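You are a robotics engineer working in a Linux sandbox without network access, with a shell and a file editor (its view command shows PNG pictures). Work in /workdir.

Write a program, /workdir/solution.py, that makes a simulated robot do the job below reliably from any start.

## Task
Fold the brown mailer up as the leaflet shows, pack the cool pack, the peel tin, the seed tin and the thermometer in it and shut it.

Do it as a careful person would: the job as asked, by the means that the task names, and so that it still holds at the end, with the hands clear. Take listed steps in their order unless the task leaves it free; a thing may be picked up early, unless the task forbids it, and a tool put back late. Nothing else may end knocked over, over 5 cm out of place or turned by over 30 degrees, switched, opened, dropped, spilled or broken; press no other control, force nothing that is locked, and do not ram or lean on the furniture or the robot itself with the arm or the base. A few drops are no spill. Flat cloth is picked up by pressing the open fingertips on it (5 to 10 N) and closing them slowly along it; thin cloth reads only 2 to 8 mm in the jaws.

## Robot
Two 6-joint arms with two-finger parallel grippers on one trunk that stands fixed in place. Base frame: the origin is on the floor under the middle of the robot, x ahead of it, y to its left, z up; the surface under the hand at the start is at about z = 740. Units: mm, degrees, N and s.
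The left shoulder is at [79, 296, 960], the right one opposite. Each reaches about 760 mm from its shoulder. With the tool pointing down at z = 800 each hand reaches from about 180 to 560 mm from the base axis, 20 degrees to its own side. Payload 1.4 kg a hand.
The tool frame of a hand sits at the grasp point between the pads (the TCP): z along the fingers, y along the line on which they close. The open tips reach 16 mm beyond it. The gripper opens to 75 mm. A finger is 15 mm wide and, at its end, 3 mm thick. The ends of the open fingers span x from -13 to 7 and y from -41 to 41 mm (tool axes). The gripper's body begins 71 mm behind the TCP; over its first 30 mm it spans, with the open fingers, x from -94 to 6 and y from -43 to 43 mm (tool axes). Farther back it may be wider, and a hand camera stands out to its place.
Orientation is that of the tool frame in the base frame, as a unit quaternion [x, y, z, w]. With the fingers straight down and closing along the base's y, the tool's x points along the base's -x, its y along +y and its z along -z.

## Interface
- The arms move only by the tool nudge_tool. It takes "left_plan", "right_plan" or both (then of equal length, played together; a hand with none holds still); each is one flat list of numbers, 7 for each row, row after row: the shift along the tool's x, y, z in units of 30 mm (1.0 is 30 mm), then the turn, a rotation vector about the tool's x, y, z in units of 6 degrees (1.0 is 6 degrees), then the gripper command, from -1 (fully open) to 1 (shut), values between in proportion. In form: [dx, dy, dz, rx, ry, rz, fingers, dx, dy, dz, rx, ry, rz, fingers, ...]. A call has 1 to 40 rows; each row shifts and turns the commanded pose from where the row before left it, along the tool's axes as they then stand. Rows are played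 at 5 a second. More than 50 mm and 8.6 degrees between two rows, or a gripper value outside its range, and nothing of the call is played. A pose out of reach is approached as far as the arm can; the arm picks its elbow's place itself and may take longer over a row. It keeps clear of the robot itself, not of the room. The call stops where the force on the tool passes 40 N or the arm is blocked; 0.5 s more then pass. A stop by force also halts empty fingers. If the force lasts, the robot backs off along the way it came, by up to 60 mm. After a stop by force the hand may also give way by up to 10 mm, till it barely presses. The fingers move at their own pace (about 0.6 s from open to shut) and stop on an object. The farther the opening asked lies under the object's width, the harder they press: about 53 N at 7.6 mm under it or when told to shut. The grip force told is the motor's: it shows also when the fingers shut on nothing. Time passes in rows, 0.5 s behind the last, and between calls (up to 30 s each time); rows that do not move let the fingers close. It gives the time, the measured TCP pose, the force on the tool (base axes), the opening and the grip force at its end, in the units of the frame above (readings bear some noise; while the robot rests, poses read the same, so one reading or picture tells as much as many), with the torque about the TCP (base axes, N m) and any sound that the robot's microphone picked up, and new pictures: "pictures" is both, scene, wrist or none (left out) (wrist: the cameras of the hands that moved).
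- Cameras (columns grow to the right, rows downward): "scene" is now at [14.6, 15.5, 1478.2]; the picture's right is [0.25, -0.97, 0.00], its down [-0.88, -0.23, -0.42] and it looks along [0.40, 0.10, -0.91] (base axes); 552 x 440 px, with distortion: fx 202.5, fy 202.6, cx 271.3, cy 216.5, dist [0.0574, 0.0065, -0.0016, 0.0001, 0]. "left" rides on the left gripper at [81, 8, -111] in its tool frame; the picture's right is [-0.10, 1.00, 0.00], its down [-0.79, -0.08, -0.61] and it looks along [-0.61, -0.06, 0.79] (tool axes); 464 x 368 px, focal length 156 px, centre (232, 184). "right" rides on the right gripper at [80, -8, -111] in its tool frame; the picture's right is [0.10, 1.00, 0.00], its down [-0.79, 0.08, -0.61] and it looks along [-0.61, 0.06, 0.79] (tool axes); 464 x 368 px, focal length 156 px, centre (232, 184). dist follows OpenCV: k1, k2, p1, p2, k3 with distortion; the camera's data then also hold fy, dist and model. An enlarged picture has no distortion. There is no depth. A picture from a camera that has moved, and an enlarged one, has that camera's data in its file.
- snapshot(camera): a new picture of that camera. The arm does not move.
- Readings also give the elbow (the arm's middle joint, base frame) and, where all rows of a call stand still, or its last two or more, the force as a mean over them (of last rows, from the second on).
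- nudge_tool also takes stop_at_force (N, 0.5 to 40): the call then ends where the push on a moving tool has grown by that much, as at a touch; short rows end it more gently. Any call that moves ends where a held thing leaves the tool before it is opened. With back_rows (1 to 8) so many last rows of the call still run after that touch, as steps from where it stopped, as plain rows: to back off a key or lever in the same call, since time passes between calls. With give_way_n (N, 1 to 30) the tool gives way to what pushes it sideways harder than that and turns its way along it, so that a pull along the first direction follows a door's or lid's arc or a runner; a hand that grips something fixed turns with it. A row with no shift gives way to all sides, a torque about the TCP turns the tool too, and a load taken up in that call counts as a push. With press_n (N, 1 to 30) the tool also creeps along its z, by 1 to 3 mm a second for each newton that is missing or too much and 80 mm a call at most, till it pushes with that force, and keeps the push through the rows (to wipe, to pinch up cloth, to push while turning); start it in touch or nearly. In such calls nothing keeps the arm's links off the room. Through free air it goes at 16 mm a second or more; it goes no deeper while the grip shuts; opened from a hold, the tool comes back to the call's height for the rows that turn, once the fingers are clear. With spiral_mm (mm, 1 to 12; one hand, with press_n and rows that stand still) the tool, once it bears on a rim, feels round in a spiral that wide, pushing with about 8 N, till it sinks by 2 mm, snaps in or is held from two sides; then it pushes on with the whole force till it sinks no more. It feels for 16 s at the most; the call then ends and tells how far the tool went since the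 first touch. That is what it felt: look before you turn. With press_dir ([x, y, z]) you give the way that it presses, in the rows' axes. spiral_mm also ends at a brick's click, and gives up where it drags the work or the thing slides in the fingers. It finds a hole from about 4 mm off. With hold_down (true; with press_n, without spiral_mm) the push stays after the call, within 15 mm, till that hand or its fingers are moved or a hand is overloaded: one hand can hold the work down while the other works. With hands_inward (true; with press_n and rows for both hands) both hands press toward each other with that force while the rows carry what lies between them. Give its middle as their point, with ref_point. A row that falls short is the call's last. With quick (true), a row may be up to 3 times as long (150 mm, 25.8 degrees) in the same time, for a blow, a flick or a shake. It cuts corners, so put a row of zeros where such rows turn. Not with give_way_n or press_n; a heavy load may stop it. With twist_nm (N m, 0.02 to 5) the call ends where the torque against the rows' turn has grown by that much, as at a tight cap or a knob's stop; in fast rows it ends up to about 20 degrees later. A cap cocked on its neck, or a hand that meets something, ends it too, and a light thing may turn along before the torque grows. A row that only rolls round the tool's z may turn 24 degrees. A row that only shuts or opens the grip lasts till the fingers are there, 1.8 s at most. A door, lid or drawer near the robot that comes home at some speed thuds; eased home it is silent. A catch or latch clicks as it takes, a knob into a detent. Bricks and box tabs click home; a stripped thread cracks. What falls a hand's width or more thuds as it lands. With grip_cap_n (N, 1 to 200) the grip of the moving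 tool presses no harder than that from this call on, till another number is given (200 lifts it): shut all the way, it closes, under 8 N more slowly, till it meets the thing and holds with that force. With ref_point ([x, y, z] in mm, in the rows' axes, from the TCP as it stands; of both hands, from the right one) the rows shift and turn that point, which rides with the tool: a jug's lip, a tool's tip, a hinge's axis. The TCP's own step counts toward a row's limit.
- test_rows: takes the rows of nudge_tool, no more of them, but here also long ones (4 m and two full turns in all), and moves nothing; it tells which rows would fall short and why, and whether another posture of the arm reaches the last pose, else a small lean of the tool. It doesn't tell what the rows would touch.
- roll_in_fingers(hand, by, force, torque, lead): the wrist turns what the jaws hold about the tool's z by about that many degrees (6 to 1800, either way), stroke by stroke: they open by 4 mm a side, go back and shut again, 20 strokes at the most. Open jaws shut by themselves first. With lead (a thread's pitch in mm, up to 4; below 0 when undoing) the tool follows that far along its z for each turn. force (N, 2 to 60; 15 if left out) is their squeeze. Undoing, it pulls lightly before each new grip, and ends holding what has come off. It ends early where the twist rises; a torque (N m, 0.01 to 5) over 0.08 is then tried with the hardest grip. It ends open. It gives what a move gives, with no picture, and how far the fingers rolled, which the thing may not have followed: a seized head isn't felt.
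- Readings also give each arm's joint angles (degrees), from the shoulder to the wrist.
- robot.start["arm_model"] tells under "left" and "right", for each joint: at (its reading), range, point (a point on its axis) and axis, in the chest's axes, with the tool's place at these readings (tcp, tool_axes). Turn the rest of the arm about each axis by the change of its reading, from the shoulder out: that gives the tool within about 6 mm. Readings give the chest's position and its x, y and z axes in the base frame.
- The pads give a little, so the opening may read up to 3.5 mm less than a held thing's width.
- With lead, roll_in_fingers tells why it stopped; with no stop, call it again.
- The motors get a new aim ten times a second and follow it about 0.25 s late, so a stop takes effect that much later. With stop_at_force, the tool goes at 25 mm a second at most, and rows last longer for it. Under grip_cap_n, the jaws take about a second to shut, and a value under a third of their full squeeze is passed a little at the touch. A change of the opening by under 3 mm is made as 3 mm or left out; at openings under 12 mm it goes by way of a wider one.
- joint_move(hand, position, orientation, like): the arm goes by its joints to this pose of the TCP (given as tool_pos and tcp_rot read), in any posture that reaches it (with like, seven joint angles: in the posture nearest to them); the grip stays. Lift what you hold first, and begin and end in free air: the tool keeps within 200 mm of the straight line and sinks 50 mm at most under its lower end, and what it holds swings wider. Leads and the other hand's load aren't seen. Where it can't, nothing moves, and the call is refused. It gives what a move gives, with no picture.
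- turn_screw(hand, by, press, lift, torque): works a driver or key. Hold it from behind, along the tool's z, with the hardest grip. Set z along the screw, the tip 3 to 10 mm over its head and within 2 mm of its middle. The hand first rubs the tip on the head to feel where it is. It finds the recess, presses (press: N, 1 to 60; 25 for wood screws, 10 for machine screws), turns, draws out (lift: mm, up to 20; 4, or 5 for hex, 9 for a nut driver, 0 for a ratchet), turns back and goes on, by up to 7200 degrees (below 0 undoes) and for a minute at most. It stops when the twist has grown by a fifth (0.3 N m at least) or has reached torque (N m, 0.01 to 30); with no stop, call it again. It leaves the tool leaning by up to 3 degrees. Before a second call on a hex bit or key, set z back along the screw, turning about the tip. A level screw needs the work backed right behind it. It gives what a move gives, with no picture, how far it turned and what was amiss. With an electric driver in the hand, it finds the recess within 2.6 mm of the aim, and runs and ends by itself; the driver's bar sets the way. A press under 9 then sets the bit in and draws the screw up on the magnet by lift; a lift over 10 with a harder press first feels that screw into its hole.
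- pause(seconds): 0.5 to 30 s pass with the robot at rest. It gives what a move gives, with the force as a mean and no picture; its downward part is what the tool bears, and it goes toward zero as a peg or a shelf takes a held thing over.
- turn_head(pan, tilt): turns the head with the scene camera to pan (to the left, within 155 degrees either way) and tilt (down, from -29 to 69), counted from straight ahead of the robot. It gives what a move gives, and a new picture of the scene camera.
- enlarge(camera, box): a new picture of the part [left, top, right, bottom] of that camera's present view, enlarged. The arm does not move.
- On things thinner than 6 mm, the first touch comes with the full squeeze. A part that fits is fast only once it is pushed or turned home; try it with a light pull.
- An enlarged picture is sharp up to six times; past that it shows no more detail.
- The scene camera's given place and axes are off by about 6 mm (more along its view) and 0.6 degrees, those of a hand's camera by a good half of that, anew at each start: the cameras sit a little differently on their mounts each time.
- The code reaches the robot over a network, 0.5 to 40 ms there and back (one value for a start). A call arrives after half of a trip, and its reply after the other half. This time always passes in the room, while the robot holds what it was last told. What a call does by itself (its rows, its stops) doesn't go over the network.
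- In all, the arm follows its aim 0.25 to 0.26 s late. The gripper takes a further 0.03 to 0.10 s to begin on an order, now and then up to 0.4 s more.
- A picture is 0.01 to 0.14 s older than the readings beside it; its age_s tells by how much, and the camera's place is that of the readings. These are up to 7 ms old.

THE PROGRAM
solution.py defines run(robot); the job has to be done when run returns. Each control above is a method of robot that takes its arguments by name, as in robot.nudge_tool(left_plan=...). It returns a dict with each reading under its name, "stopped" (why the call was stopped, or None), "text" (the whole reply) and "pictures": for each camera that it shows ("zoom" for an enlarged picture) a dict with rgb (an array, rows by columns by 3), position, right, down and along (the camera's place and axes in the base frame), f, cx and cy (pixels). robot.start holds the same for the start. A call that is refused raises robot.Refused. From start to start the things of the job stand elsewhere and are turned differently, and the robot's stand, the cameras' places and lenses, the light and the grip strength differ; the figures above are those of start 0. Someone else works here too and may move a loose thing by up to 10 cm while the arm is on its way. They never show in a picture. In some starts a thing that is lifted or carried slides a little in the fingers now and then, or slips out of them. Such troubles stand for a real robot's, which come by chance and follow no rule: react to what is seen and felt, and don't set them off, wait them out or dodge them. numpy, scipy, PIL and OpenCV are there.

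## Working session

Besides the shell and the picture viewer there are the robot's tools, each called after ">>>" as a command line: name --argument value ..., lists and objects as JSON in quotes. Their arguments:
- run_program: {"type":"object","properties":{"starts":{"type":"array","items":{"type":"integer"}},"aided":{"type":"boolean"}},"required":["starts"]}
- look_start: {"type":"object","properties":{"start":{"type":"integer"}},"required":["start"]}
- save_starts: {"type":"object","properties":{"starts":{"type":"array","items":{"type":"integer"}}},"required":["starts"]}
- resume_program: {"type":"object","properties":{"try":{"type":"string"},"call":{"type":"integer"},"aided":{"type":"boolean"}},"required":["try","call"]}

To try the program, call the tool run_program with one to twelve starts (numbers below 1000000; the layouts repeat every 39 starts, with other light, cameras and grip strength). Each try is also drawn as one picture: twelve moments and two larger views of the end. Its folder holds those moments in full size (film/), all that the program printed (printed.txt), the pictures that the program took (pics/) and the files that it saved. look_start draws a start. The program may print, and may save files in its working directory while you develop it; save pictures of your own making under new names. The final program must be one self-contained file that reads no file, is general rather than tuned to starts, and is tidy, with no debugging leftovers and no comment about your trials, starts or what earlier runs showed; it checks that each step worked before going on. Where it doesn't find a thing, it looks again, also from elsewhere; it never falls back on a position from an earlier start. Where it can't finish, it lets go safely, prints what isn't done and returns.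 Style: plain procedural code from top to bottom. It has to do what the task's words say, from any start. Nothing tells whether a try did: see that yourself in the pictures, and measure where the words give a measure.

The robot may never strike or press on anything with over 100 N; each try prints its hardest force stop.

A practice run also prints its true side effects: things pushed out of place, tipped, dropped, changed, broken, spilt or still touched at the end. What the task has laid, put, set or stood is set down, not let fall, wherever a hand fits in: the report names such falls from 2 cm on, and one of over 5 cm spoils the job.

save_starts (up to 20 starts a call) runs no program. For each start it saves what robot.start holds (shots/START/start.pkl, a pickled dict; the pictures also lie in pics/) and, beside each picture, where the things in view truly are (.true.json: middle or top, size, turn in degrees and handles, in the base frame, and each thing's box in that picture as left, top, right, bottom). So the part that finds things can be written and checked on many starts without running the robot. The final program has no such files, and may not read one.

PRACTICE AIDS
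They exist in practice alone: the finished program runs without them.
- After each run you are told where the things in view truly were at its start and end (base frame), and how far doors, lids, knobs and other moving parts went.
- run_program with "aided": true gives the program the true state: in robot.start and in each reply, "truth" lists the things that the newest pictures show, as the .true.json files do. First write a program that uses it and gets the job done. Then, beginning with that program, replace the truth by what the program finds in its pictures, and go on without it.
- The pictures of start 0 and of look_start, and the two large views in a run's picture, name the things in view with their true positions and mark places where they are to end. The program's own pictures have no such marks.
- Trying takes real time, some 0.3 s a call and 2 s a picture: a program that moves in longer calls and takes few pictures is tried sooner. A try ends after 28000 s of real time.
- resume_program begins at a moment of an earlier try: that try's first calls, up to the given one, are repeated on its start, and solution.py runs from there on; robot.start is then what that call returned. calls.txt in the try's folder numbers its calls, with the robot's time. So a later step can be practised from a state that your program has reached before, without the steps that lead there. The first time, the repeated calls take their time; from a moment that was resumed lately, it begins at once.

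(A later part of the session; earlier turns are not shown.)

```bash
cd /workdir; cat src/e_calibrate.py src/f_things.py
```

```text
# ---------------------------------------------------------------- calibrating the arms and cameras on the flat blank

FINGER_ENDS = np.array([[6, -39, 15.5], [6, 39, 15.5]])
ARM_SPREAD = np.array([1, 1, 1, 2, 2, 2, 3, 3, 3, .35, .35, .35, 1e-3, .04, .1, .3, .4, .5, 4, 4, 1])
EYE_SPREAD = np.array([6, 6, 10, .01, .01, .01])
# postures for the left hand's views: offset from the blank, height, turn of the hand, its lean, and where to
FIRST_VIEWS = [(0, 90, 850, -10, 10, -40), (20, 0, 820, -70, 25, -70), (-30, 30, 820, 30, 20, -20), (30, -10, 850, -30, 35, -50)]
SECOND_VIEWS = [(0, 130, 825, 0, 55, -90), (0, 70, 830, -110, 25, -100), (0, -20, 820, 0, 8, 0), (-10, 60, 820, 0, 35, -60)]


def fit_outline(p, B):
    """The camera's pose in the flat blank's frame, the weights of that pose, and the share of the outline matched."""
    rgb, C, free = p['rgb'].astype(float), inv(B) @ p['pose'], EDGE_GAP > 8
    warm, bright = blur(rgb[..., 0] - np.exp(G['grey'][1]) * rgb[..., 2], .6), rgb.sum(2)
    X = np.c_[EDGE[free], np.full(free.sum(), CARD)]

    def pixels(points, change=np.zeros(6)):
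        return project(dict(p, pose=C @ twist(change)), points)

    for reach in 24, 16, 10, 6, 4, 3, 3:
        q = pixels(X)
        n = (pixels(X + EDGE_ALONG[free, :3] / 2) - q) @ [[0, 1], [-1, 0]]
        n /= norm(n, axis=1)[:, None] + 1e-9
        offsets = np.arange(-reach - 3, reach + 3.1, .5)
        Q = q[:, None] + n[:, None] * offsets[:, None]
        c, light = (map_coordinates(image, [Q[..., 1], Q[..., 0]], order=1, mode='nearest') for image in (warm, bright))
        step = (c[:, 4:-8] - c[:, 8:-4]) * (light[:, 12:] > .45 * light[:, :-12])
        best = step[:, 1:-1].argmax(1) + 1
        a, b, c = (step[np.arange(len(q)), best + k] for k in (-1, 0, 1))
        off = offsets[6:-6][best] + .5 * np.clip(.5 * (a - c) / np.minimum(a - 2 * b + c, -1e-6), -1, 1)
        shown = (xf(inv(C), X)[:, 2] > 20) & ((q > 3) & (q < np.array(rgb.shape[1::-1]) - 4)).all(1)
        found = shown & (b > .25 * np.percentile(b, 80))
        J = np.transpose([((pixels(X, d) - q) * n).sum(1) / d.sum() for d in np.diag([.1] * 3 + [1e-3] * 3)])
        x = np.zeros(6)
        for k in range(1, 9):
            w = found / (1 + ((off - J @ x) / max(.35, reach / 3 / k)) ** 2) ** 2
            H = J.T @ (J * w[:, None]) + np.diag([1e-3] * 3 + [20] * 3) * reach
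            x = np.linalg.solve(H, J.T @ (w * off))
        C = C @ twist(x)
    weights = inv(np.linalg.cholesky(.6 * inv(H) + np.diag([.5] * 3 + [np.radians(.08)] * 3) ** 2))
    return C, weights, (found & (abs(off - J @ x) < 1)).sum() / max(shown.sum(), 100)


def finger_end(p, guess):
    """The pixel of a dark fingertip near where it is expected, or None."""
    scale = p['f'] / 156.5
    left, top = np.round(guess - 11 * scale).astype(int).clip(0)
    part = blur(p['rgb'].mean(2), .8)[top:int(guess[1] + 11 * scale), left:int(guess[0] + 11 * scale)]
    dark, light = np.percentile(part, 4), np.median(part[:len(part) // 4])
    labels = cv2.connectedComponents(np.uint8(part < (dark + light) / 2))[1]
    rows, cols = np.nonzero(labels == max(labels[-1], key=lambda k: k and (labels == k).sum()))
    if light > dark + 15 and rows.min() > 0:
        return np.array([left + cols[rows < rows.min() + 2 * scale].mean(), top + rows.min() - .5])


def hand_views(hand, postures):
    """The hand camera's poses over the blank in several postures, and where the fingertips are in its picture."""
    s, views, close = SIDE[hand], [], []
    x, y = np.clip(xf(G['B'], MIDDLE)[:2], (350, -130), (440, 130))
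    for dx, dy, z, turn, lean, toward in postures:
        R = rot([sn(s * toward), -cs(s * toward), 0], lean) @ aim(0, s * turn)
        travel({hand: goal(R, [x + dx, y + s * dy, z], (0, 0, 0), w=75)}, settle=1)
        C, weights, share = fit_outline(hand_view(hand), G['B'])
        dbg(share < .5 and say('view', hand, '%.2f' % share))
        if share > .4:
            q = inverse(hand, reading(hand))[0]
            views.append((hand, (q, weight_torques(hand, q)), C, weights))
        if z < 840:
            close.append(call('enlarge', camera=hand, box=[168, 113, 296, 214.5])['pictures']['zoom'])
    go_home(hand)
    p = dict(close[0], rgb=np.max([c['rgb'] for c in close], 0), pose=MOUNT[hand])
    ends = [(hand, dict(p, rgb=None), X, finger_end(p, project(p, X))) for X in FINGER_ENDS]
    return views, [end for end in ends if end[3] is not None]


def calibrate(postures):
    """Adds a round of views of the blank, and finds the errors of the arms and the head camera from all rounds."""
    (views, ends), (more_views, more_ends) = hand_views('left', postures), hand_views('right', postures)
    if look()[0] > 5 or min(len(views), len(more_views)) < 2:
        raise Stopped('the blank did not lie still')
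    p = mailer_view()
    G['rounds'].append((place_of(G['B']), views + more_views + [('head', camera(p), *fit_outline(p, G['B'])[:2])]))
    G['ends'] += ends + more_ends

    def unpack(x):
        blanks = [flat(*place + 20 * change) for (place, _), change in zip(G['rounds'], x[48:].reshape(-1, 3))]
        return {'left': x[:21] * ARM_SPREAD, 'right': x[21:42] * ARM_SPREAD}, twist(x[42:48] * EYE_SPREAD), blanks

    def misfit(x):
        (errors, eye, blanks), rest = unpack(x), [x]
        for B, (_, seen) in zip(blanks, G['rounds']):
            for by, read, C, weights in seen:
                T = read @ eye if by == 'head' else true_pose(by, errors[by], *read) @ mount(by, errors[by])
                E = inv(B @ C) @ T
                rest.append(weights @ np.r_[E[:3, 3], rotvec(E[:3, :3])])
        for hand, close, X, pixel in G['ends']:
            rest.append((project(dict(close, pose=mount(hand, errors[hand])), X) - pixel) * 450 / close['f'])
        return np.concatenate(rest)

    best = least_squares(misfit, np.zeros(48 + 3 * len(G['rounds'])), loss='soft_l1', f_scale=2.5, max_nfev=15)
    errors, G['eye'], (*_, G['B']) = unpack(best.x)
    for hand in SIDE:
        G[hand]['errors'] = errors[hand]
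    dbg(say('calibrated', len(views + more_views), len(G['ends']), 'cost %.0f' % best.cost, 'eye', G['eye'][:3, 3], np.degrees(rotvec(G['eye'][:3, :3])), errors['left'][:6], errors['right'][:6]))
# ---------------------------------------------------------------- finding the things to be packed

THINGS = {'cool pack': (84, 50, 18), 'peel tin': (46, 46, 18), 'seed tin': (46, 46, 18), 'thermometer': (60, 32, 16)}


def outline(name, margin, z):
    """Points round a thing at a height, by so many millimetres outside it."""
    length, breadth, _ = THINGS[name]
    P = np.c_[cs(np.arange(5, 360, 10)), sn(np.arange(5, 360, 10))]
    if length > breadth:
        P /= (P ** 10).sum(1)[:, None] ** .1
    return np.c_[P * [length / 2 + margin, breadth / 2 + margin], np.full(len(P), z)]


def likeness(name, t, J, px):
    """How much each pixel looks like the thing (blue, orange, gold, or colourless print), and how unlike what is round it."""
    warm, red = t[..., 1], t[..., 1] / 2 - t[..., 2]
    if name == 'peel tin':
        xx, xy, yy = (blur(j, px) for j in J)
        crossing = np.sqrt(np.maximum(xx + yy - np.hypot(xx - yy, 2 * xy), 0))
        coloured, dark = np.clip((abs(warm) - .15) / .12, 0, 1), np.clip((-blur(t[..., 0], px) - .45) / .25, 0, 1)
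        busy = np.clip(np.sqrt(J[0] + J[2]) / .04 - .4, 0, 1.5)
        return np.tanh(crossing / .05) - 2 * coloured - 2 * dark, busy * (1 - blur(coloured, 1))
    orange = np.clip((red - .33) / .12, 0, 1)
    like = {'cool pack': np.clip((-warm - .25) / .2, 0, 1), 'thermometer': orange,
            'seed tin': np.clip((warm - .55) / .15, 0, 1) * (1 - 2 * orange)}[name]
    return like, like.clip(0)


def fit_thing(p, name, middle, reach, z=0):
    """The place (x, y, yaw) near the middle that looks most like the thing standing at that height, and its score."""
    t, (length, breadth, height) = against_table(p), THINGS[name]
    J, px = edge_tensor(t), p['f'] / norm(p['pose'][:3, 3] - [*middle, TABLE])
    like, unlike = likeness(name, t, J, 4 * px)
    inside = np.concatenate([outline(name, margin, z + height)[::step] for margin, step in ((-3, 2), (-8, 3), (-14, 4))])
    around = outline(name, 16, z + 9)[::2]

    def rough(places):
        return gathered(p, like, inside, places) - gathered(p, unlike, around, places)

    def score(places):
        top, foot = (project(p, placed(outline(name, 0, z + h), places)) for h in (height - 1, 1))
        along = np.roll(top, 1, 1) - np.roll(top, -1, 1)
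        out = along @ [[0, 1], [-1, 0]] / (norm(along, axis=2, keepdims=True) + 1e-6)
        out *= np.sign(((top - top.mean(1, keepdims=True)) * out).sum(2, keepdims=True)) * (1 + 1.5 * px)
        limb = np.where(((foot - top) * out).sum(2, keepdims=True) > 0, foot, top)
        if name == 'peel tin':
            return rough(places) + np.tanh(edge_strength(J, top, along) / .05).mean(1)
        return rough(places) + (sample(like, limb - out) - sample(unlike, limb + out)).mean(1)

    places = grid(*(np.arange(m - r, m + r + 1, 6) for m, r in zip(middle, np.broadcast_to(reach, 2))), [0])
    turns = np.arange(0, 180, 20) if length > breadth else [0]
    places = (places[np.argsort(rough(places))[-300:], None] + np.outer(turns, UP)).reshape(-1, 3)
    for step in 2.5, 1, .4:
        near = np.arange(-3, 4) * step
        places = places[score(places).argmax()] + grid(near, near, 2 * near if length > breadth else [0])
    scores = score(places)
    return places[scores.argmax()], scores.max()


def in_mailer(place):
    return (abs(xf(inv(G['B']), [*place[:2], TABLE])[:2]) < (86, 56)).all()


def rest_height(name, place):
    """How high over the table a thing stands at a place: on the mailer's floor, or on what is packed there."""
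    below = [p[3] + THINGS[other][2] for other, p in G['things'].items()
             if other in G['packed'] and other != name and norm(p[:2] - place[:2]) < 30]
    return max(below, default=CARD * in_mailer(place))


def find(name):
    """Finds a thing where it was last, or else anywhere on the table, with the hands out of the way."""
    for out in None, 480, 310, 560:
        place = G['things'].get(name)
        if out:
            go_home(out=out)
            place = fit_thing(overview(), name, (460, 0), (290, 620))[0]
        if place is not None:
            z = rest_height(name, place)
            place, score = fit_thing(zoom([*place[:2], TABLE + z], 150), name, place[:2], 50, z)
            dbg(score < 1.2 and say(name, 'score %.2f' % score))
            if score > 1:
                G['things'][name] = np.r_[place, z]
                dbg(report_item(name))
                return
    raise Unfinished(f'the {name} is not to be found')


# ---------------------------------------------------------------- moving the things

def jaws(place, toward, lean, w, lift=0):
    """The hand astride a thing that stands at a place (x, y, yaw, height), or so much higher."""
    return goal(aim(lean, toward), [*place[:2], TABLE + place[3] + 12.5 + lift], (-2, 0, 9), w=w)


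def obstacles(name):
    """Points on the raised parts of the mailer and on the other things."""
    card = xf(G['B'], card_points(G['folds'], 9))
    things = [placed(outline(other, margin, p[3] + THINGS[other][2]), p[None, :3])[0]
              for other, p in G['things'].items() if other != name for margin in (0, -10)]
    return np.concatenate([card[card[:, 2] > TABLE + 8]] + things)


def clearance(g, points):
    """How near the fingers and the gripper's body come to the points."""
    x, y, z = xf(inv(g['T']), points).T
    back, thick = (np.interp(-z, [-16, 0, 20, 33, 56], sizes) for sizes in ([6, 15, 38, 50, 92], [3, 5.5, 10, 16, 28]))
    fingers = np.max([x - 6.5, -back - x, abs(y) - g['w'] / 2 - thick, g['w'] / 2 - abs(y), z - 16], 0)
    body = np.max([x - np.where(z < -96, 97, 6.5), -94 - x, abs(y) - 50, z + 56], 0)
    return min(fingers.min(), body.min())


def choose_grip(name, target, leans):
    """The hand, the way that it points and its lean that best take a thing and set it down at the target."""
    (length, breadth, _), place, points = THINGS[name], G['things'][name], obstacles(name)
    if length > breadth:
        towards = [(place[2] + turn + off, off) for turn in (0, 180) for off in (0, -12, 12, -25, 25, -35, 35)]
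    else:
        towards = [(toward, 0) for toward in range(0, 360, 15)]
    grips = []
    for hand in SIDE:
        for lean in leans:
            there = min(room(hand, jaws(target, target[2], lean, 0, lift)['T']) for lift in (0, 80))
            for toward, off in towards:
                g = jaws(place, toward, lean, min(75, breadth + 28 + abs(off)))
                reach = min(there, room(hand, g['T']), room(hand, shift(40 * UP) @ g['T']))
                clear = min(clearance(g, points), 12) if reach > 2.5 else 0
                if clear > 0:
                    worth = min(reach, 14) + 1.5 * clear - abs(off) / 3 - abs(lean - 25) / 10 + 5 * (SIDE[hand] * place[1] > 0)
                    grips.append((worth, hand, toward, off, lean, g['w']))
    return max(grips)[1:] if grips else None


def carry_over(hand, start, end):
    """Carries a thing level and low over the table, higher only across the mailer's walls."""
    shoulder, way = np.array([60, 300 * SIDE[hand], 0]), []
    a, b = (xf(g['T'], g['point']) for g in (start, end))
    rolls = [wrapped(azimuth(-g['T'][:, 0]) - azimuth(p - shoulder)) for g, p in ((start, a), (end, b))]
    for t in np.linspace(0, 1, 13):
        p = a + t * (b - a)
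        turn = azimuth(p - shoulder) + np.interp(t, [.25, .8], rolls) - azimuth(-end['T'][:, 0])
        p[2] = TABLE + np.interp(norm(p[:2] - G['B'][:2, 3]), [170, 240], [100 if fold('front') > 30 else 48, 48])
        way.append(goal(rot(UP, turn) @ end['T'][:3, :3], p, end['point']))
    drive({hand: way}, 40, 7.5, carrying=True)


def set_down(hand, name, g):
    drive({hand: [moved(g, shift(18 * UP)), moved(g, shift(-1.5 * UP))]}, 10, settle=1, carrying=True)
    dbg(sh('down', hand))
    drive({hand: dict(g, w=THINGS[name][1] + 9)}, settle=2, grip_cap_n=200)
    drive({hand: [drawn_back(stay(hand), 10, 18), above(drawn_back(stay(hand), 25), 110)]}, 20)


def move_thing(name, target, leans):
    """Takes a thing to the target (x, y, yaw, height); tells whether there was a grip for that."""
    grip = choose_grip(name, target, leans)
    dbg(say('grip', name, grip))
    if not grip:
        return False
    (hand, toward, off, lean, w), place, breadth = grip, G['things'][name], THINGS[name][1]
    travel({hand: [above(stay(hand, w=w), 150), jaws(place, toward, lean, w, 75)]}, settle=1)
    seen, score = fit_thing(hand_view(hand), name, place[:2], 60, place[3])
    dbg(say('near', seen - place[:3], '%.2f' % score))
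    if score < .8 or norm(seen[:2] - place[:2]) > 25:
        raise Stopped('the thing is no longer there')
    place = G['things'][name] = np.r_[seen, place[3]]
    if THINGS[name][0] > breadth:
        toward += wrapped(seen[2] + off - toward, 180)
    drive({hand: [jaws(place, toward, lean, w, lift) for lift in (25, 0)]}, 15)
    drive({hand: stay(hand, w=0)}, settle=5, grip_cap_n=30)
    dbg(sh('holds', hand))
    if not breadth - 6 < width(hand) < breadth + 5:
        raise Stopped('a bad grip')
    start, end = stay(hand), jaws(target, target[2], lean, 0)
    try:
        carry_over(hand, start, end)
        call('pause', seconds=.5)
        held = xf(where(hand), start['point']) - (TABLE + 12.5) * UP
        seen, score = fit_thing(hand_view(hand), name, held[:2], 15, held[2])
        slid = (seen[:2] - held[:2]) @ [cs(target[2]), sn(target[2])] * (score > .6)
        dbg(say('in hand', seen[:2] - held[:2], '%.2f' % score, width(hand)))
        if width(hand) < breadth - 8:
            raise Stopped('the thing has slipped out')
        G['things'][name] = target
        set_down(hand, name, moved(end, shift([-slid * cs(target[2]), -slid * sn(target[2]), 0])))
    except Stopped:
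        if width(hand) > breadth - 8 and stay(hand)['w'] == 0:
            G['things'][name] = place
            carry_over(hand, stay(hand), start)
            set_down(hand, name, start)
        raise
    return True


def park(name, keep_clear):
    """Sets a thing down at its side of the table, away from the others and from the points to be kept clear."""
    s = np.sign(G['things'][name][1])
    spots = grid(np.arange(max(G['edge'] + 60, 330), 600, 15), s * np.arange(390, 501, 15))
    others = np.array([p[:2] for other, p in G['things'].items() if other != name])
    free = np.minimum(norm(spots[:, None] - others, axis=2).min(1) - 110, norm(spots[:, None] - keep_clear, axis=2).min(1) - 85)
    spots = spots[np.argsort(norm(spots - (420, 400 * s), axis=1) - 10 * free.clip(None, 5))]
    if not any(move_thing(name, np.r_[spot, toward * s, 0], range(-30, 51, 10)) for spot in spots[:24:4] for toward in (0, 60, -60)):
        raise Unfinished(f'the {name} is out of reach')


def pack(name, u, base=None):
    """Packs a thing on the floor of the mailer, or on another thing."""
    spot = G['things'][base][:2] if base else xf(G['B'], [u, 4, 0])[:2]
    if not move_thing(name, np.r_[spot, place_of(G['B'])[2] + 90, rest_height(name, spot)], range(20, 41, 5)):
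        park(name, G['B'][None, :2, 3])
```

```bash
cd /workdir; cat src/g_blank.py src/h_sides.py
```

```text
# ---------------------------------------------------------------- sliding the flat blank

SPOTS = np.array([(s * u, v, CARD) for s in (1, -1) for u, v in
                  ((190, 33), (190, -33), (122, 0), (118, -85), (50, -90), (118, 85), (108, 180), (50, 170), (45, 250))])


def on_the_way(A, B, t):
    return between(A @ shift(MIDDLE), B @ shift(MIDDLE), t) @ shift(-MIDDLE)


def standing(hand, p):
    """Fingers about upright at a point of the table."""
    out = p[:2] - [60, 300 * SIDE[hand]]
    return aim(np.clip((norm(out) - 480) / 5, 0, 25), azimuth(out))


def pressing_spots(B):
    """Two spots far apart on the blank that the hands can press, over the table, all the way to B."""
    paths = np.array([xf(on_the_way(G['B'], B, t), SPOTS) for t in (0, .5, 1)])
    ease = {h: [min(min(room(h, goal(standing(h, p), p)['T']), (p[0] - G['edge'] - 15) / 2) for p in path)
                for path in paths.transpose(1, 0, 2)] for h in SIDE}
    pairs = []
    for i, k in grid(range(len(SPOTS)), range(len(SPOTS))):
        apart, across = norm(SPOTS[i] - SPOTS[k]), (paths[:, i, 1] - paths[:, k, 1]).min()
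        least = min(ease['left'][i], ease['right'][k], (across - 120) / 8)
        if apart > 255 and least > 3:
            pairs.append((min(least, 10) + apart / 15 - norm((SPOTS[i] + SPOTS[k]) / 2 - MIDDLE) / 12, i, k))
    return pairs and dict(zip(SIDE, SPOTS[list(max(pairs)[1:])]))


def slide(target):
    """Draws the blank toward the target with two fingertips, as far as one stroke goes."""
    A, turn = G['B'], wrapped(place_of(target)[2] - place_of(G['B'])[2])
    far = xf(A, MIDDLE)[0] > xf(target, MIDDLE)[0] + 50  # turned there, it might sweep what stands behind it
    for most, share in (15 if far else 58, 1), (40, 1), (25, 1), (12, 1), (12, .5), (0, .3):
        middle = xf(A, MIDDLE) + share * 1.1 * (xf(target, MIDDLE) - xf(A, MIDDLE))
        B = pose(rot(UP, np.clip(turn + np.clip(turn, -8, 8), -most, most)) @ A[:3, :3], middle) @ shift(-MIDDLE)
        spots = pressing_spots(B)
        if spots:
            break
    else:
        raise Unfinished('the blank is out of reach')
    dbg(say('slide', place_of(B), spots))
    rise = dict.fromkeys(SIDE, 0)

    def press(hand, t, z=0, force=0, pull=0):
        p, ahead = (xf(on_the_way(A, B, k), spots[hand]) for k in (t, t + .01))
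        R = standing(hand, p)
        return goal(R, p + (z + rise[hand]) * UP, lowest(R), force * (pull * (ahead - p) / (norm(ahead - p) + .05) - UP))

    travel({h: press(h, 0, 35) for h in SIDE})
    drive({h: [press(h, 0, 7), press(h, 0), press(h, 0, 0, 7)] for h in SIDE}, 10)
    for h in SIDE:
        rise[h] += bear(h, 10)
    drive({h: [press(h, t, 0, 7, 1) for t in np.linspace(0, 1, 6)] for h in SIDE}, 20)
    drive({h: [press(h, 1, 3), press(h, 1, 50)] for h in SIDE}, 15)
    G['B'] = on_the_way(A, B, .85)


def lies_at(target, mm, deg):
    return (gap(G['B'] @ shift(MIDDLE / 2), target @ shift(MIDDLE / 2)) < (mm, deg)).all()


# ---------------------------------------------------------------- the front and back walls

def near_side():
    """The axis of the mailer that points at the robot."""
    return np.round(G['B'][:3, :3].T @ [-1, 0, 0] / 1.4)


def pinch_up(hand, flap, along, length, tilt=40, lean=0):
    """One fingertip in the crease, the other at the flap's edge; the hand tilts and takes the flap up."""
    out = np.array([*PANELS[flap][2], 0])
    crease = np.r_[PANELS[flap][1], CARD] + along * near_side()
    dip, wide = G['dips'].get(flap, -3.7), length + 13

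    def way(angle, force=0, z=0, w=0, share=0):
        e = cs(angle) * out + sn(angle) * UP
        R = axes(sn(angle) * out - cs(angle) * UP, near_side()) @ rot([0, -1, 0], lean)
        point = (min(lean, 6), np.sign(R[:, 1] @ e) * (share - .5) * length, 16)
        return at_mailer(R, crease + share * length * e + z * UP, point, -force * UP, w)

    def level(force, z, w=wide):
        return way(dip, force, z - 1.4 - length / 2 * sn(dip), w, .5)

    travel({hand: level(0, 40)})
    drive({hand: [level(0, 8), level(0, 0), level(14, 0)]}, 8)
    rise = bear(hand, 21)
    drive({hand: level(14, rise, 0)}, settle=5, grip_cap_n=13)
    dbg(sh('pinch %.1f' % dip, hand))
    first, angle = width(hand), 0
    for next_angle in 7, .6 * tilt, tilt:
        if width(hand) > length - 14:
            angle = next_angle
            drive({hand: way(angle, 16, rise)}, deg=6, grip_cap_n=13 if angle < 8 else 22)
            rise += bear(hand, 21) if angle < tilt else 0
    dbg(say('tilted', angle, width(hand)))
    if width(hand) > length - 14:
        call('pause', seconds=3)
        G['folds'][flap] = 19
    G['dips'][flap] = dip + (2 if first < length - 5 else -1.5)
    drive({hand: [way(angle / 2, 10, rise), way(angle / 2, 0, 5)]}, deg=6)
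    drive({hand: way(angle / 2, 0, 8, wide)}, settle=1, grip_cap_n=200)
    drive({hand: way(angle / 2, 0, 60, wide)})


def hold(hand, R, spot, force=22, over=110):
    """Presses the mailer down with the shut fingertips, coming in so high over the spot."""
    def press(z, newtons=0):
        return at_mailer(R, spot + z * UP, lowest(R), -newtons * UP)

    travel({hand: [above(stay(hand, w=0), max(over, 150)), press(over)]})
    drive({hand: [press(40), press(10)]}, 25)
    drive({hand: [press(0), press(0, force - 6)]}, 5)
    bear(hand, force)


def let_go(hand, back=0, up=110):
    drive({hand: [drawn_back(stay(hand), 0, 4), drawn_back(stay(hand), back, up)]}, 25)


def poke(wall, r, z, lean, F=(0, 0)):
    """Shut fingers that point in over a wall's crease, their tip r outside it and z over the table."""
    out = np.array([*PANELS[wall][2], 0])
    crease = np.r_[PANELS[wall][1], 0] - 24 * near_side()  # beside the front wall's thumb notch
    R = axes(-sn(lean) * out - cs(lean) * UP, near_side())
    return at_mailer(R, crease + r * out + z * UP, (0, -3 * np.sign(R[:, 1] @ out), 16), F[0] * out + F[1] * UP)


def behind(wall, angle, r, lean, force=0):
    """The fingertips on the outside of a wall that is folded by that angle."""
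    return poke(wall, r * cs(angle) + 1.4 * sn(angle), 1.4 + r * sn(angle) - 1.4 * cs(angle), lean,
                (-force * sn(angle), force * cs(angle)))


def overfold(hand, wall, angles, leans, holder=None):
    """Pushes a wall far past upright and holds it there until the crease has set, so that it springs back upright."""
    def way(angle, force, r=0):
        return behind(wall, angle, r or 50 - angle / 25, np.interp(angle, angles, leans), force)

    drive({hand: [way(a, 1 + a / 25) for a in np.linspace(angles[0], 136, 9)] + [way(146, 26 if holder else 20)]}, 10)
    if holder:
        let_go(holder, 70, 20)
        drive({hand: way(150, 30)})
    call('pause', seconds=8)
    dbg(peek('peak'))
    drive({hand: [way(*a) for a in ((135, 5, 43), (120, 3, 41), (100, 1, 39), (80, 0, 38), (70, 0, 38))]}, 15)
    drive({hand: drawn_back(stay(hand), 40, 20)})
    G['folds'].update({wall: 85, **{wall + ' ear' + end: -13 for end in END.values()}})


def raise_back(hand):
    """Gets under the raised tuck flap, lifts the lid to start the back wall's crease, and then folds that wall."""
    hold(OTHER[hand], axes([0, sn(20), -cs(20)], near_side()), (-45 * near_side()[0], -15, CARD))
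    travel({hand: poke('back', 250, 50, 57)})
    if fold('back') < 28:
        r = 167.5 + 31 * cs(fold('tuck'))
        drive({hand: [poke('back', *a) for a in ((234, 10, 57), (r + 5, 10, 57), (r + 1, 27, 68))]}, 10)
        drive({hand: [behind('back', a, r + 1, 80) for a in (17, 32, 46, 60, 40, 20)]}, 20)
        drive({hand: [poke('back', r, 34, 72), poke('back', 152, 28, 72)]}, 15)  # under the lid, which by now stands by itself
        dbg(peek('under'))
        drive({hand: [behind('back', a, r, 80) for a, r in ((23, 152), (33, 150), (32, 110))]}, 20)
        drive({hand: [behind('back', a, 105 + a / 6, 80, 2) for a in (45, 60, 70, 80)]}, 20)
        dbg(peek('up'))
        drive({hand: [behind('back', a, 112, 80) for a in (60, 40)]}, 25)
    drive({hand: poke('back', 90, 24, 68)}, 25)
    drive({hand: poke('back', 43, 22, 68)}, 12)
    overfold(hand, 'back', [35, 50, 80, 146], [68, 76, 76, 45], OTHER[hand])
    G['folds']['lid'] = -25
    drive({hand: poke('back', 200, 70, 57)})


def raise_front(hand):
    travel({hand: poke('front', 85, 50, 50)})
    hold(OTHER[hand], axes([0, sn(7), -cs(7)], near_side()) @ rot([0, -1, 0], 12), (0, 12, CARD), over=260)
    drive({hand: [poke('front', 70, 10, 50), poke('front', 46, 10, 50)]}, 10)
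    overfold(hand, 'front', [20, 50, 140], [50, 60, 60])
    let_go(OTHER[hand], up=260)
    travel({OTHER[hand]: above(home(OTHER[hand], 0), 260)})


def draw_round(hand, target):
    """Takes the front wall between the fingers and draws the mailer over the table to the target."""
    A = G['B']
    R = axes(-UP, [-SIDE[hand], 0, 0]) @ rot([0, -1, 0], 18)

    def grip(t, z, w):
        return moved(goal(R, [0, -57, z], w=w), on_the_way(A, target, t))

    travel({hand: [above(stay(hand), 260), grip(0, 260, 45)]})
    drive({hand: grip(0, 85, 45)})
    drive({hand: grip(0, 25, 45)}, 20)
    drive({hand: grip(0, 25, 0)}, settle=3)
    if not 1 < width(hand) < 6:
        raise Stopped('the wall is not in the fingers')
    drive({hand: [grip(t, 27, 0) for t in np.linspace(0, 1, 8)]}, 20, 5, settle=1)
    G['B'] = target
    drive({hand: [grip(1, 25, 0), grip(1, 25, 45)]}, settle=2)
    drive({hand: grip(1, 120, 45)})
# ---------------------------------------------------------------- the ears and the side walls
# From here on the front wall faces the robot; s is 1 for the right side and -1 for the left.

HAND = {1: 'right', -1: 'left'}
FRONT = np.array([0, -1, 0])


def hold_floor(s):
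    """The other hand holds the mailer down for work on side s."""
    hold(HAND[-s], rot([0, 1, 0], -10 * s) @ axes([0, sn(22), -cs(22)], FRONT), (-30 * s, -12, CARD), 20)


def from_side(s, lean, yaw):
    """Fingers that point in from side s, turned by yaw toward the back."""
    return axes([-s * sn(lean) * cs(yaw), sn(lean) * sn(yaw), -cs(lean)], FRONT)


def fold_ear(s, wall):
    hand, e, W = HAND[s], PANELS[wall][2][1], frames(G['folds'])[wall]
    first, clear, yaws = (-20, 8, [8, 40]) if wall == 'back' else (-14, 18, [0, 10])

    def way(angle, r=28, force=0, z=20, off=0):
        along, away = np.array([s * cs(angle), 0, sn(angle)]), np.array([s * sn(angle), 0, -cs(angle)])
        p = xf(W, [90 * s, (56.5 + z) * e, 1.4] + r * along + (7 + off) * away)
        F = [-force * s * sn(min(angle, 90)), -force * e * cs(min(angle, 90)), 0]
        return at_mailer(from_side(s, 57, np.interp(angle, [30, 145], yaws)), [*p[:2], z], TIP, F)

    travel({hand: way(first, 80, 0, 45, clear)})
    drive({hand: [way(first, r, 0, 20, clear) for r in (60, 40)] + [way(a, 38 - a / 9, .5 + a / 70) for a in range(0, 101, 20)]
           + [way(120, 30, 2.5), way(135, 36, 3.5), way(146, 42, 4.5)]}, 12)
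    call('pause', seconds=6)
    dbg(peek('ear'))
    drive({hand: [way(125, 32), way(95), way(75, off=25, z=25), way(75, off=60, z=55)]}, 20)
    G['folds'][wall + ' ear' + END[s]] = 85


def straighten(s, wall):
    """Pushes the front or back wall upright again by its end."""
    e = PANELS[wall][2][1]

    def way(u, off, z=34, force=0):
        return at_mailer(from_side(s, 60, -8 if e > 0 else 20), [u * s, (64.5 + off) * e, z], TIP, [0, -force * e, 0])

    travel({HAND[s]: way(150, 20, 55)})
    drive({HAND[s]: [way(120, 20), way(83, 20), way(83, -3, force=2)]}, 12, settle=1)
    drive({HAND[s]: [way(83, 12), way(150, 12, 55)]}, 20)
    G['folds'][wall] = 85


def at_side(s, r, z, lean, F=(0, 0), w=0, tip=0):
    """The inner fingertip r outside the side wall's crease and z over the table; or the point so far inward of it."""
    R = rot([0, s, 0], lean) @ axes([0, sn(20), -cs(20)], FRONT)
    return at_mailer(R, [(93.2 + r) * s, -14, z], (0, -(w / 2 + tip) * s * np.sign(R[0, 1]), 16), [s * F[0], 0, F[1]], w)


def on_inner(s, outer, top, inner, d, lean, force=0, w=0, tip=3):
    """A fingertip on the inner wall, d from its crease, when the side's three creases are folded by these angles."""
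    angles = np.cumsum([outer, top, inner, -90])
    r, z = np.array([cs(angles), sn(angles)]) @ [58.1, 6.8, d, 1.4]
    return at_side(s, r, 1.4 + z, lean, (-force * cs(angles[3]), -force * sn(angles[3])), w, tip)


def crease_side(s):
    """Lifts the side by its inner wall, and then pushes close to the narrow top, which would else stay unfolded."""
    hand = HAND[s]
    travel({hand: at_side(s, 150, 50, 55)})
    drive({hand: [at_side(s, r, 11, 55, tip=3) for r in (132, 104)]}, 10)
    drive({hand: [on_inner(s, a, 0, 20 + .3 * a, 37 + a / 15, 60, 1 + a / 50) for a in (10, 25, 40, 55, 70, 50, 25)]}, 15)
    dbg(peek('rest'))
    drive({hand: [on_inner(s, a, 0, 20, 11, 60, a / 30, 25) for a in (20, 40, 60, 75, 88)]}, 12)
    dbg(peek('up'))
    drive({hand: [on_inner(s, 90, a, 25 + a / 4, 11 + a / 40, 56 - a / 2, 4 + a / 16, 25, 3 - a / 28) for a in (20, 40, 60, 80)]}, 4, 4, 2)
    dbg(sh('top', hand), peek('top'))
    drive({hand: [on_inner(s, 90, 35, 15, 13, 35, 0, 25), on_inner(s, 65, 20, 15, 13, 50, 0, 30), at_side(s, 50, 90, 55, w=70)]}, 12)
    dbg(peek('rest'))


def roll_side(s):
    """One finger raises and backs the outer wall, the other rolls the inner wall over the ears until its tabs are home."""
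    hand = HAND[s]

    def backing(outer, lean, w):
        return at_side(s, 46 * cs(outer) + 1.4 * sn(outer), 46 * sn(outer), lean, (-outer / 30, 0), w, -w)

    def rolling(angle, d, lean, force):
        return at_side(s, d * cs(angle), 61.5 + d * sn(angle), lean, (0, -force), (1 - d * cs(angle)) / cs(lean))

    travel({hand: drawn_back(backing(35, 58, 70), 40)})
    drive({hand: [backing(*a) for a in ((35, 58, 70), (55, 58, 70), (72, 55, 66), (89, 50, 60))]}, 12)
    dbg(peek('up'))
    drive({hand: [rolling(*a) for a in ((153, 43, 44, 2), (170, 40, 32, 4), (195, 41, 18, 4), (222, 44, 4, 3))]}, 6, 4)
    dbg(peek('222'))
    drive({hand: [rolling(*a) for a in ((232, 41, 0, 0), (240, 36, 0, 0))]}, 4, 4, 1)
    dbg(sh('240', hand), peek('240'))
    drive({hand: at_side(s, -8.2, 33, 0, w=9.6)}, 2, settle=3)
    dbg(sh('shut', hand), peek('shut'))
    drive({hand: at_side(s, -8.2, 24, 0, (0, -10), 9.6)}, 3, settle=1)
    dbg(sh('seat', hand), peek('seat'))
    drive({hand: at_side(s, -18, 27, 0, w=30)}, 10, settle=2)
    drive({hand: at_side(s, -18, 85, 0, w=30)})
    G['folds'].update({'outer' + END[s]: 90, 'top' + END[s]: 85, 'inner' + END[s]: 95})


def press_home(s):
    """Presses on the top of a rolled side wall, which drives its tabs through their slots."""
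    hand = HAND[s]
    travel({hand: at_side(s, -5, 85, 0)}, settle=2)
    drive({hand: [at_side(s, -5, 66, 0), at_side(s, -5, 62, 0, (0, -17))]}, 5, settle=1)
    bear(hand, 23)
    dbg(sh('press', hand), peek('press'))
    drive({hand: at_side(s, -5, 110, 0)})
```

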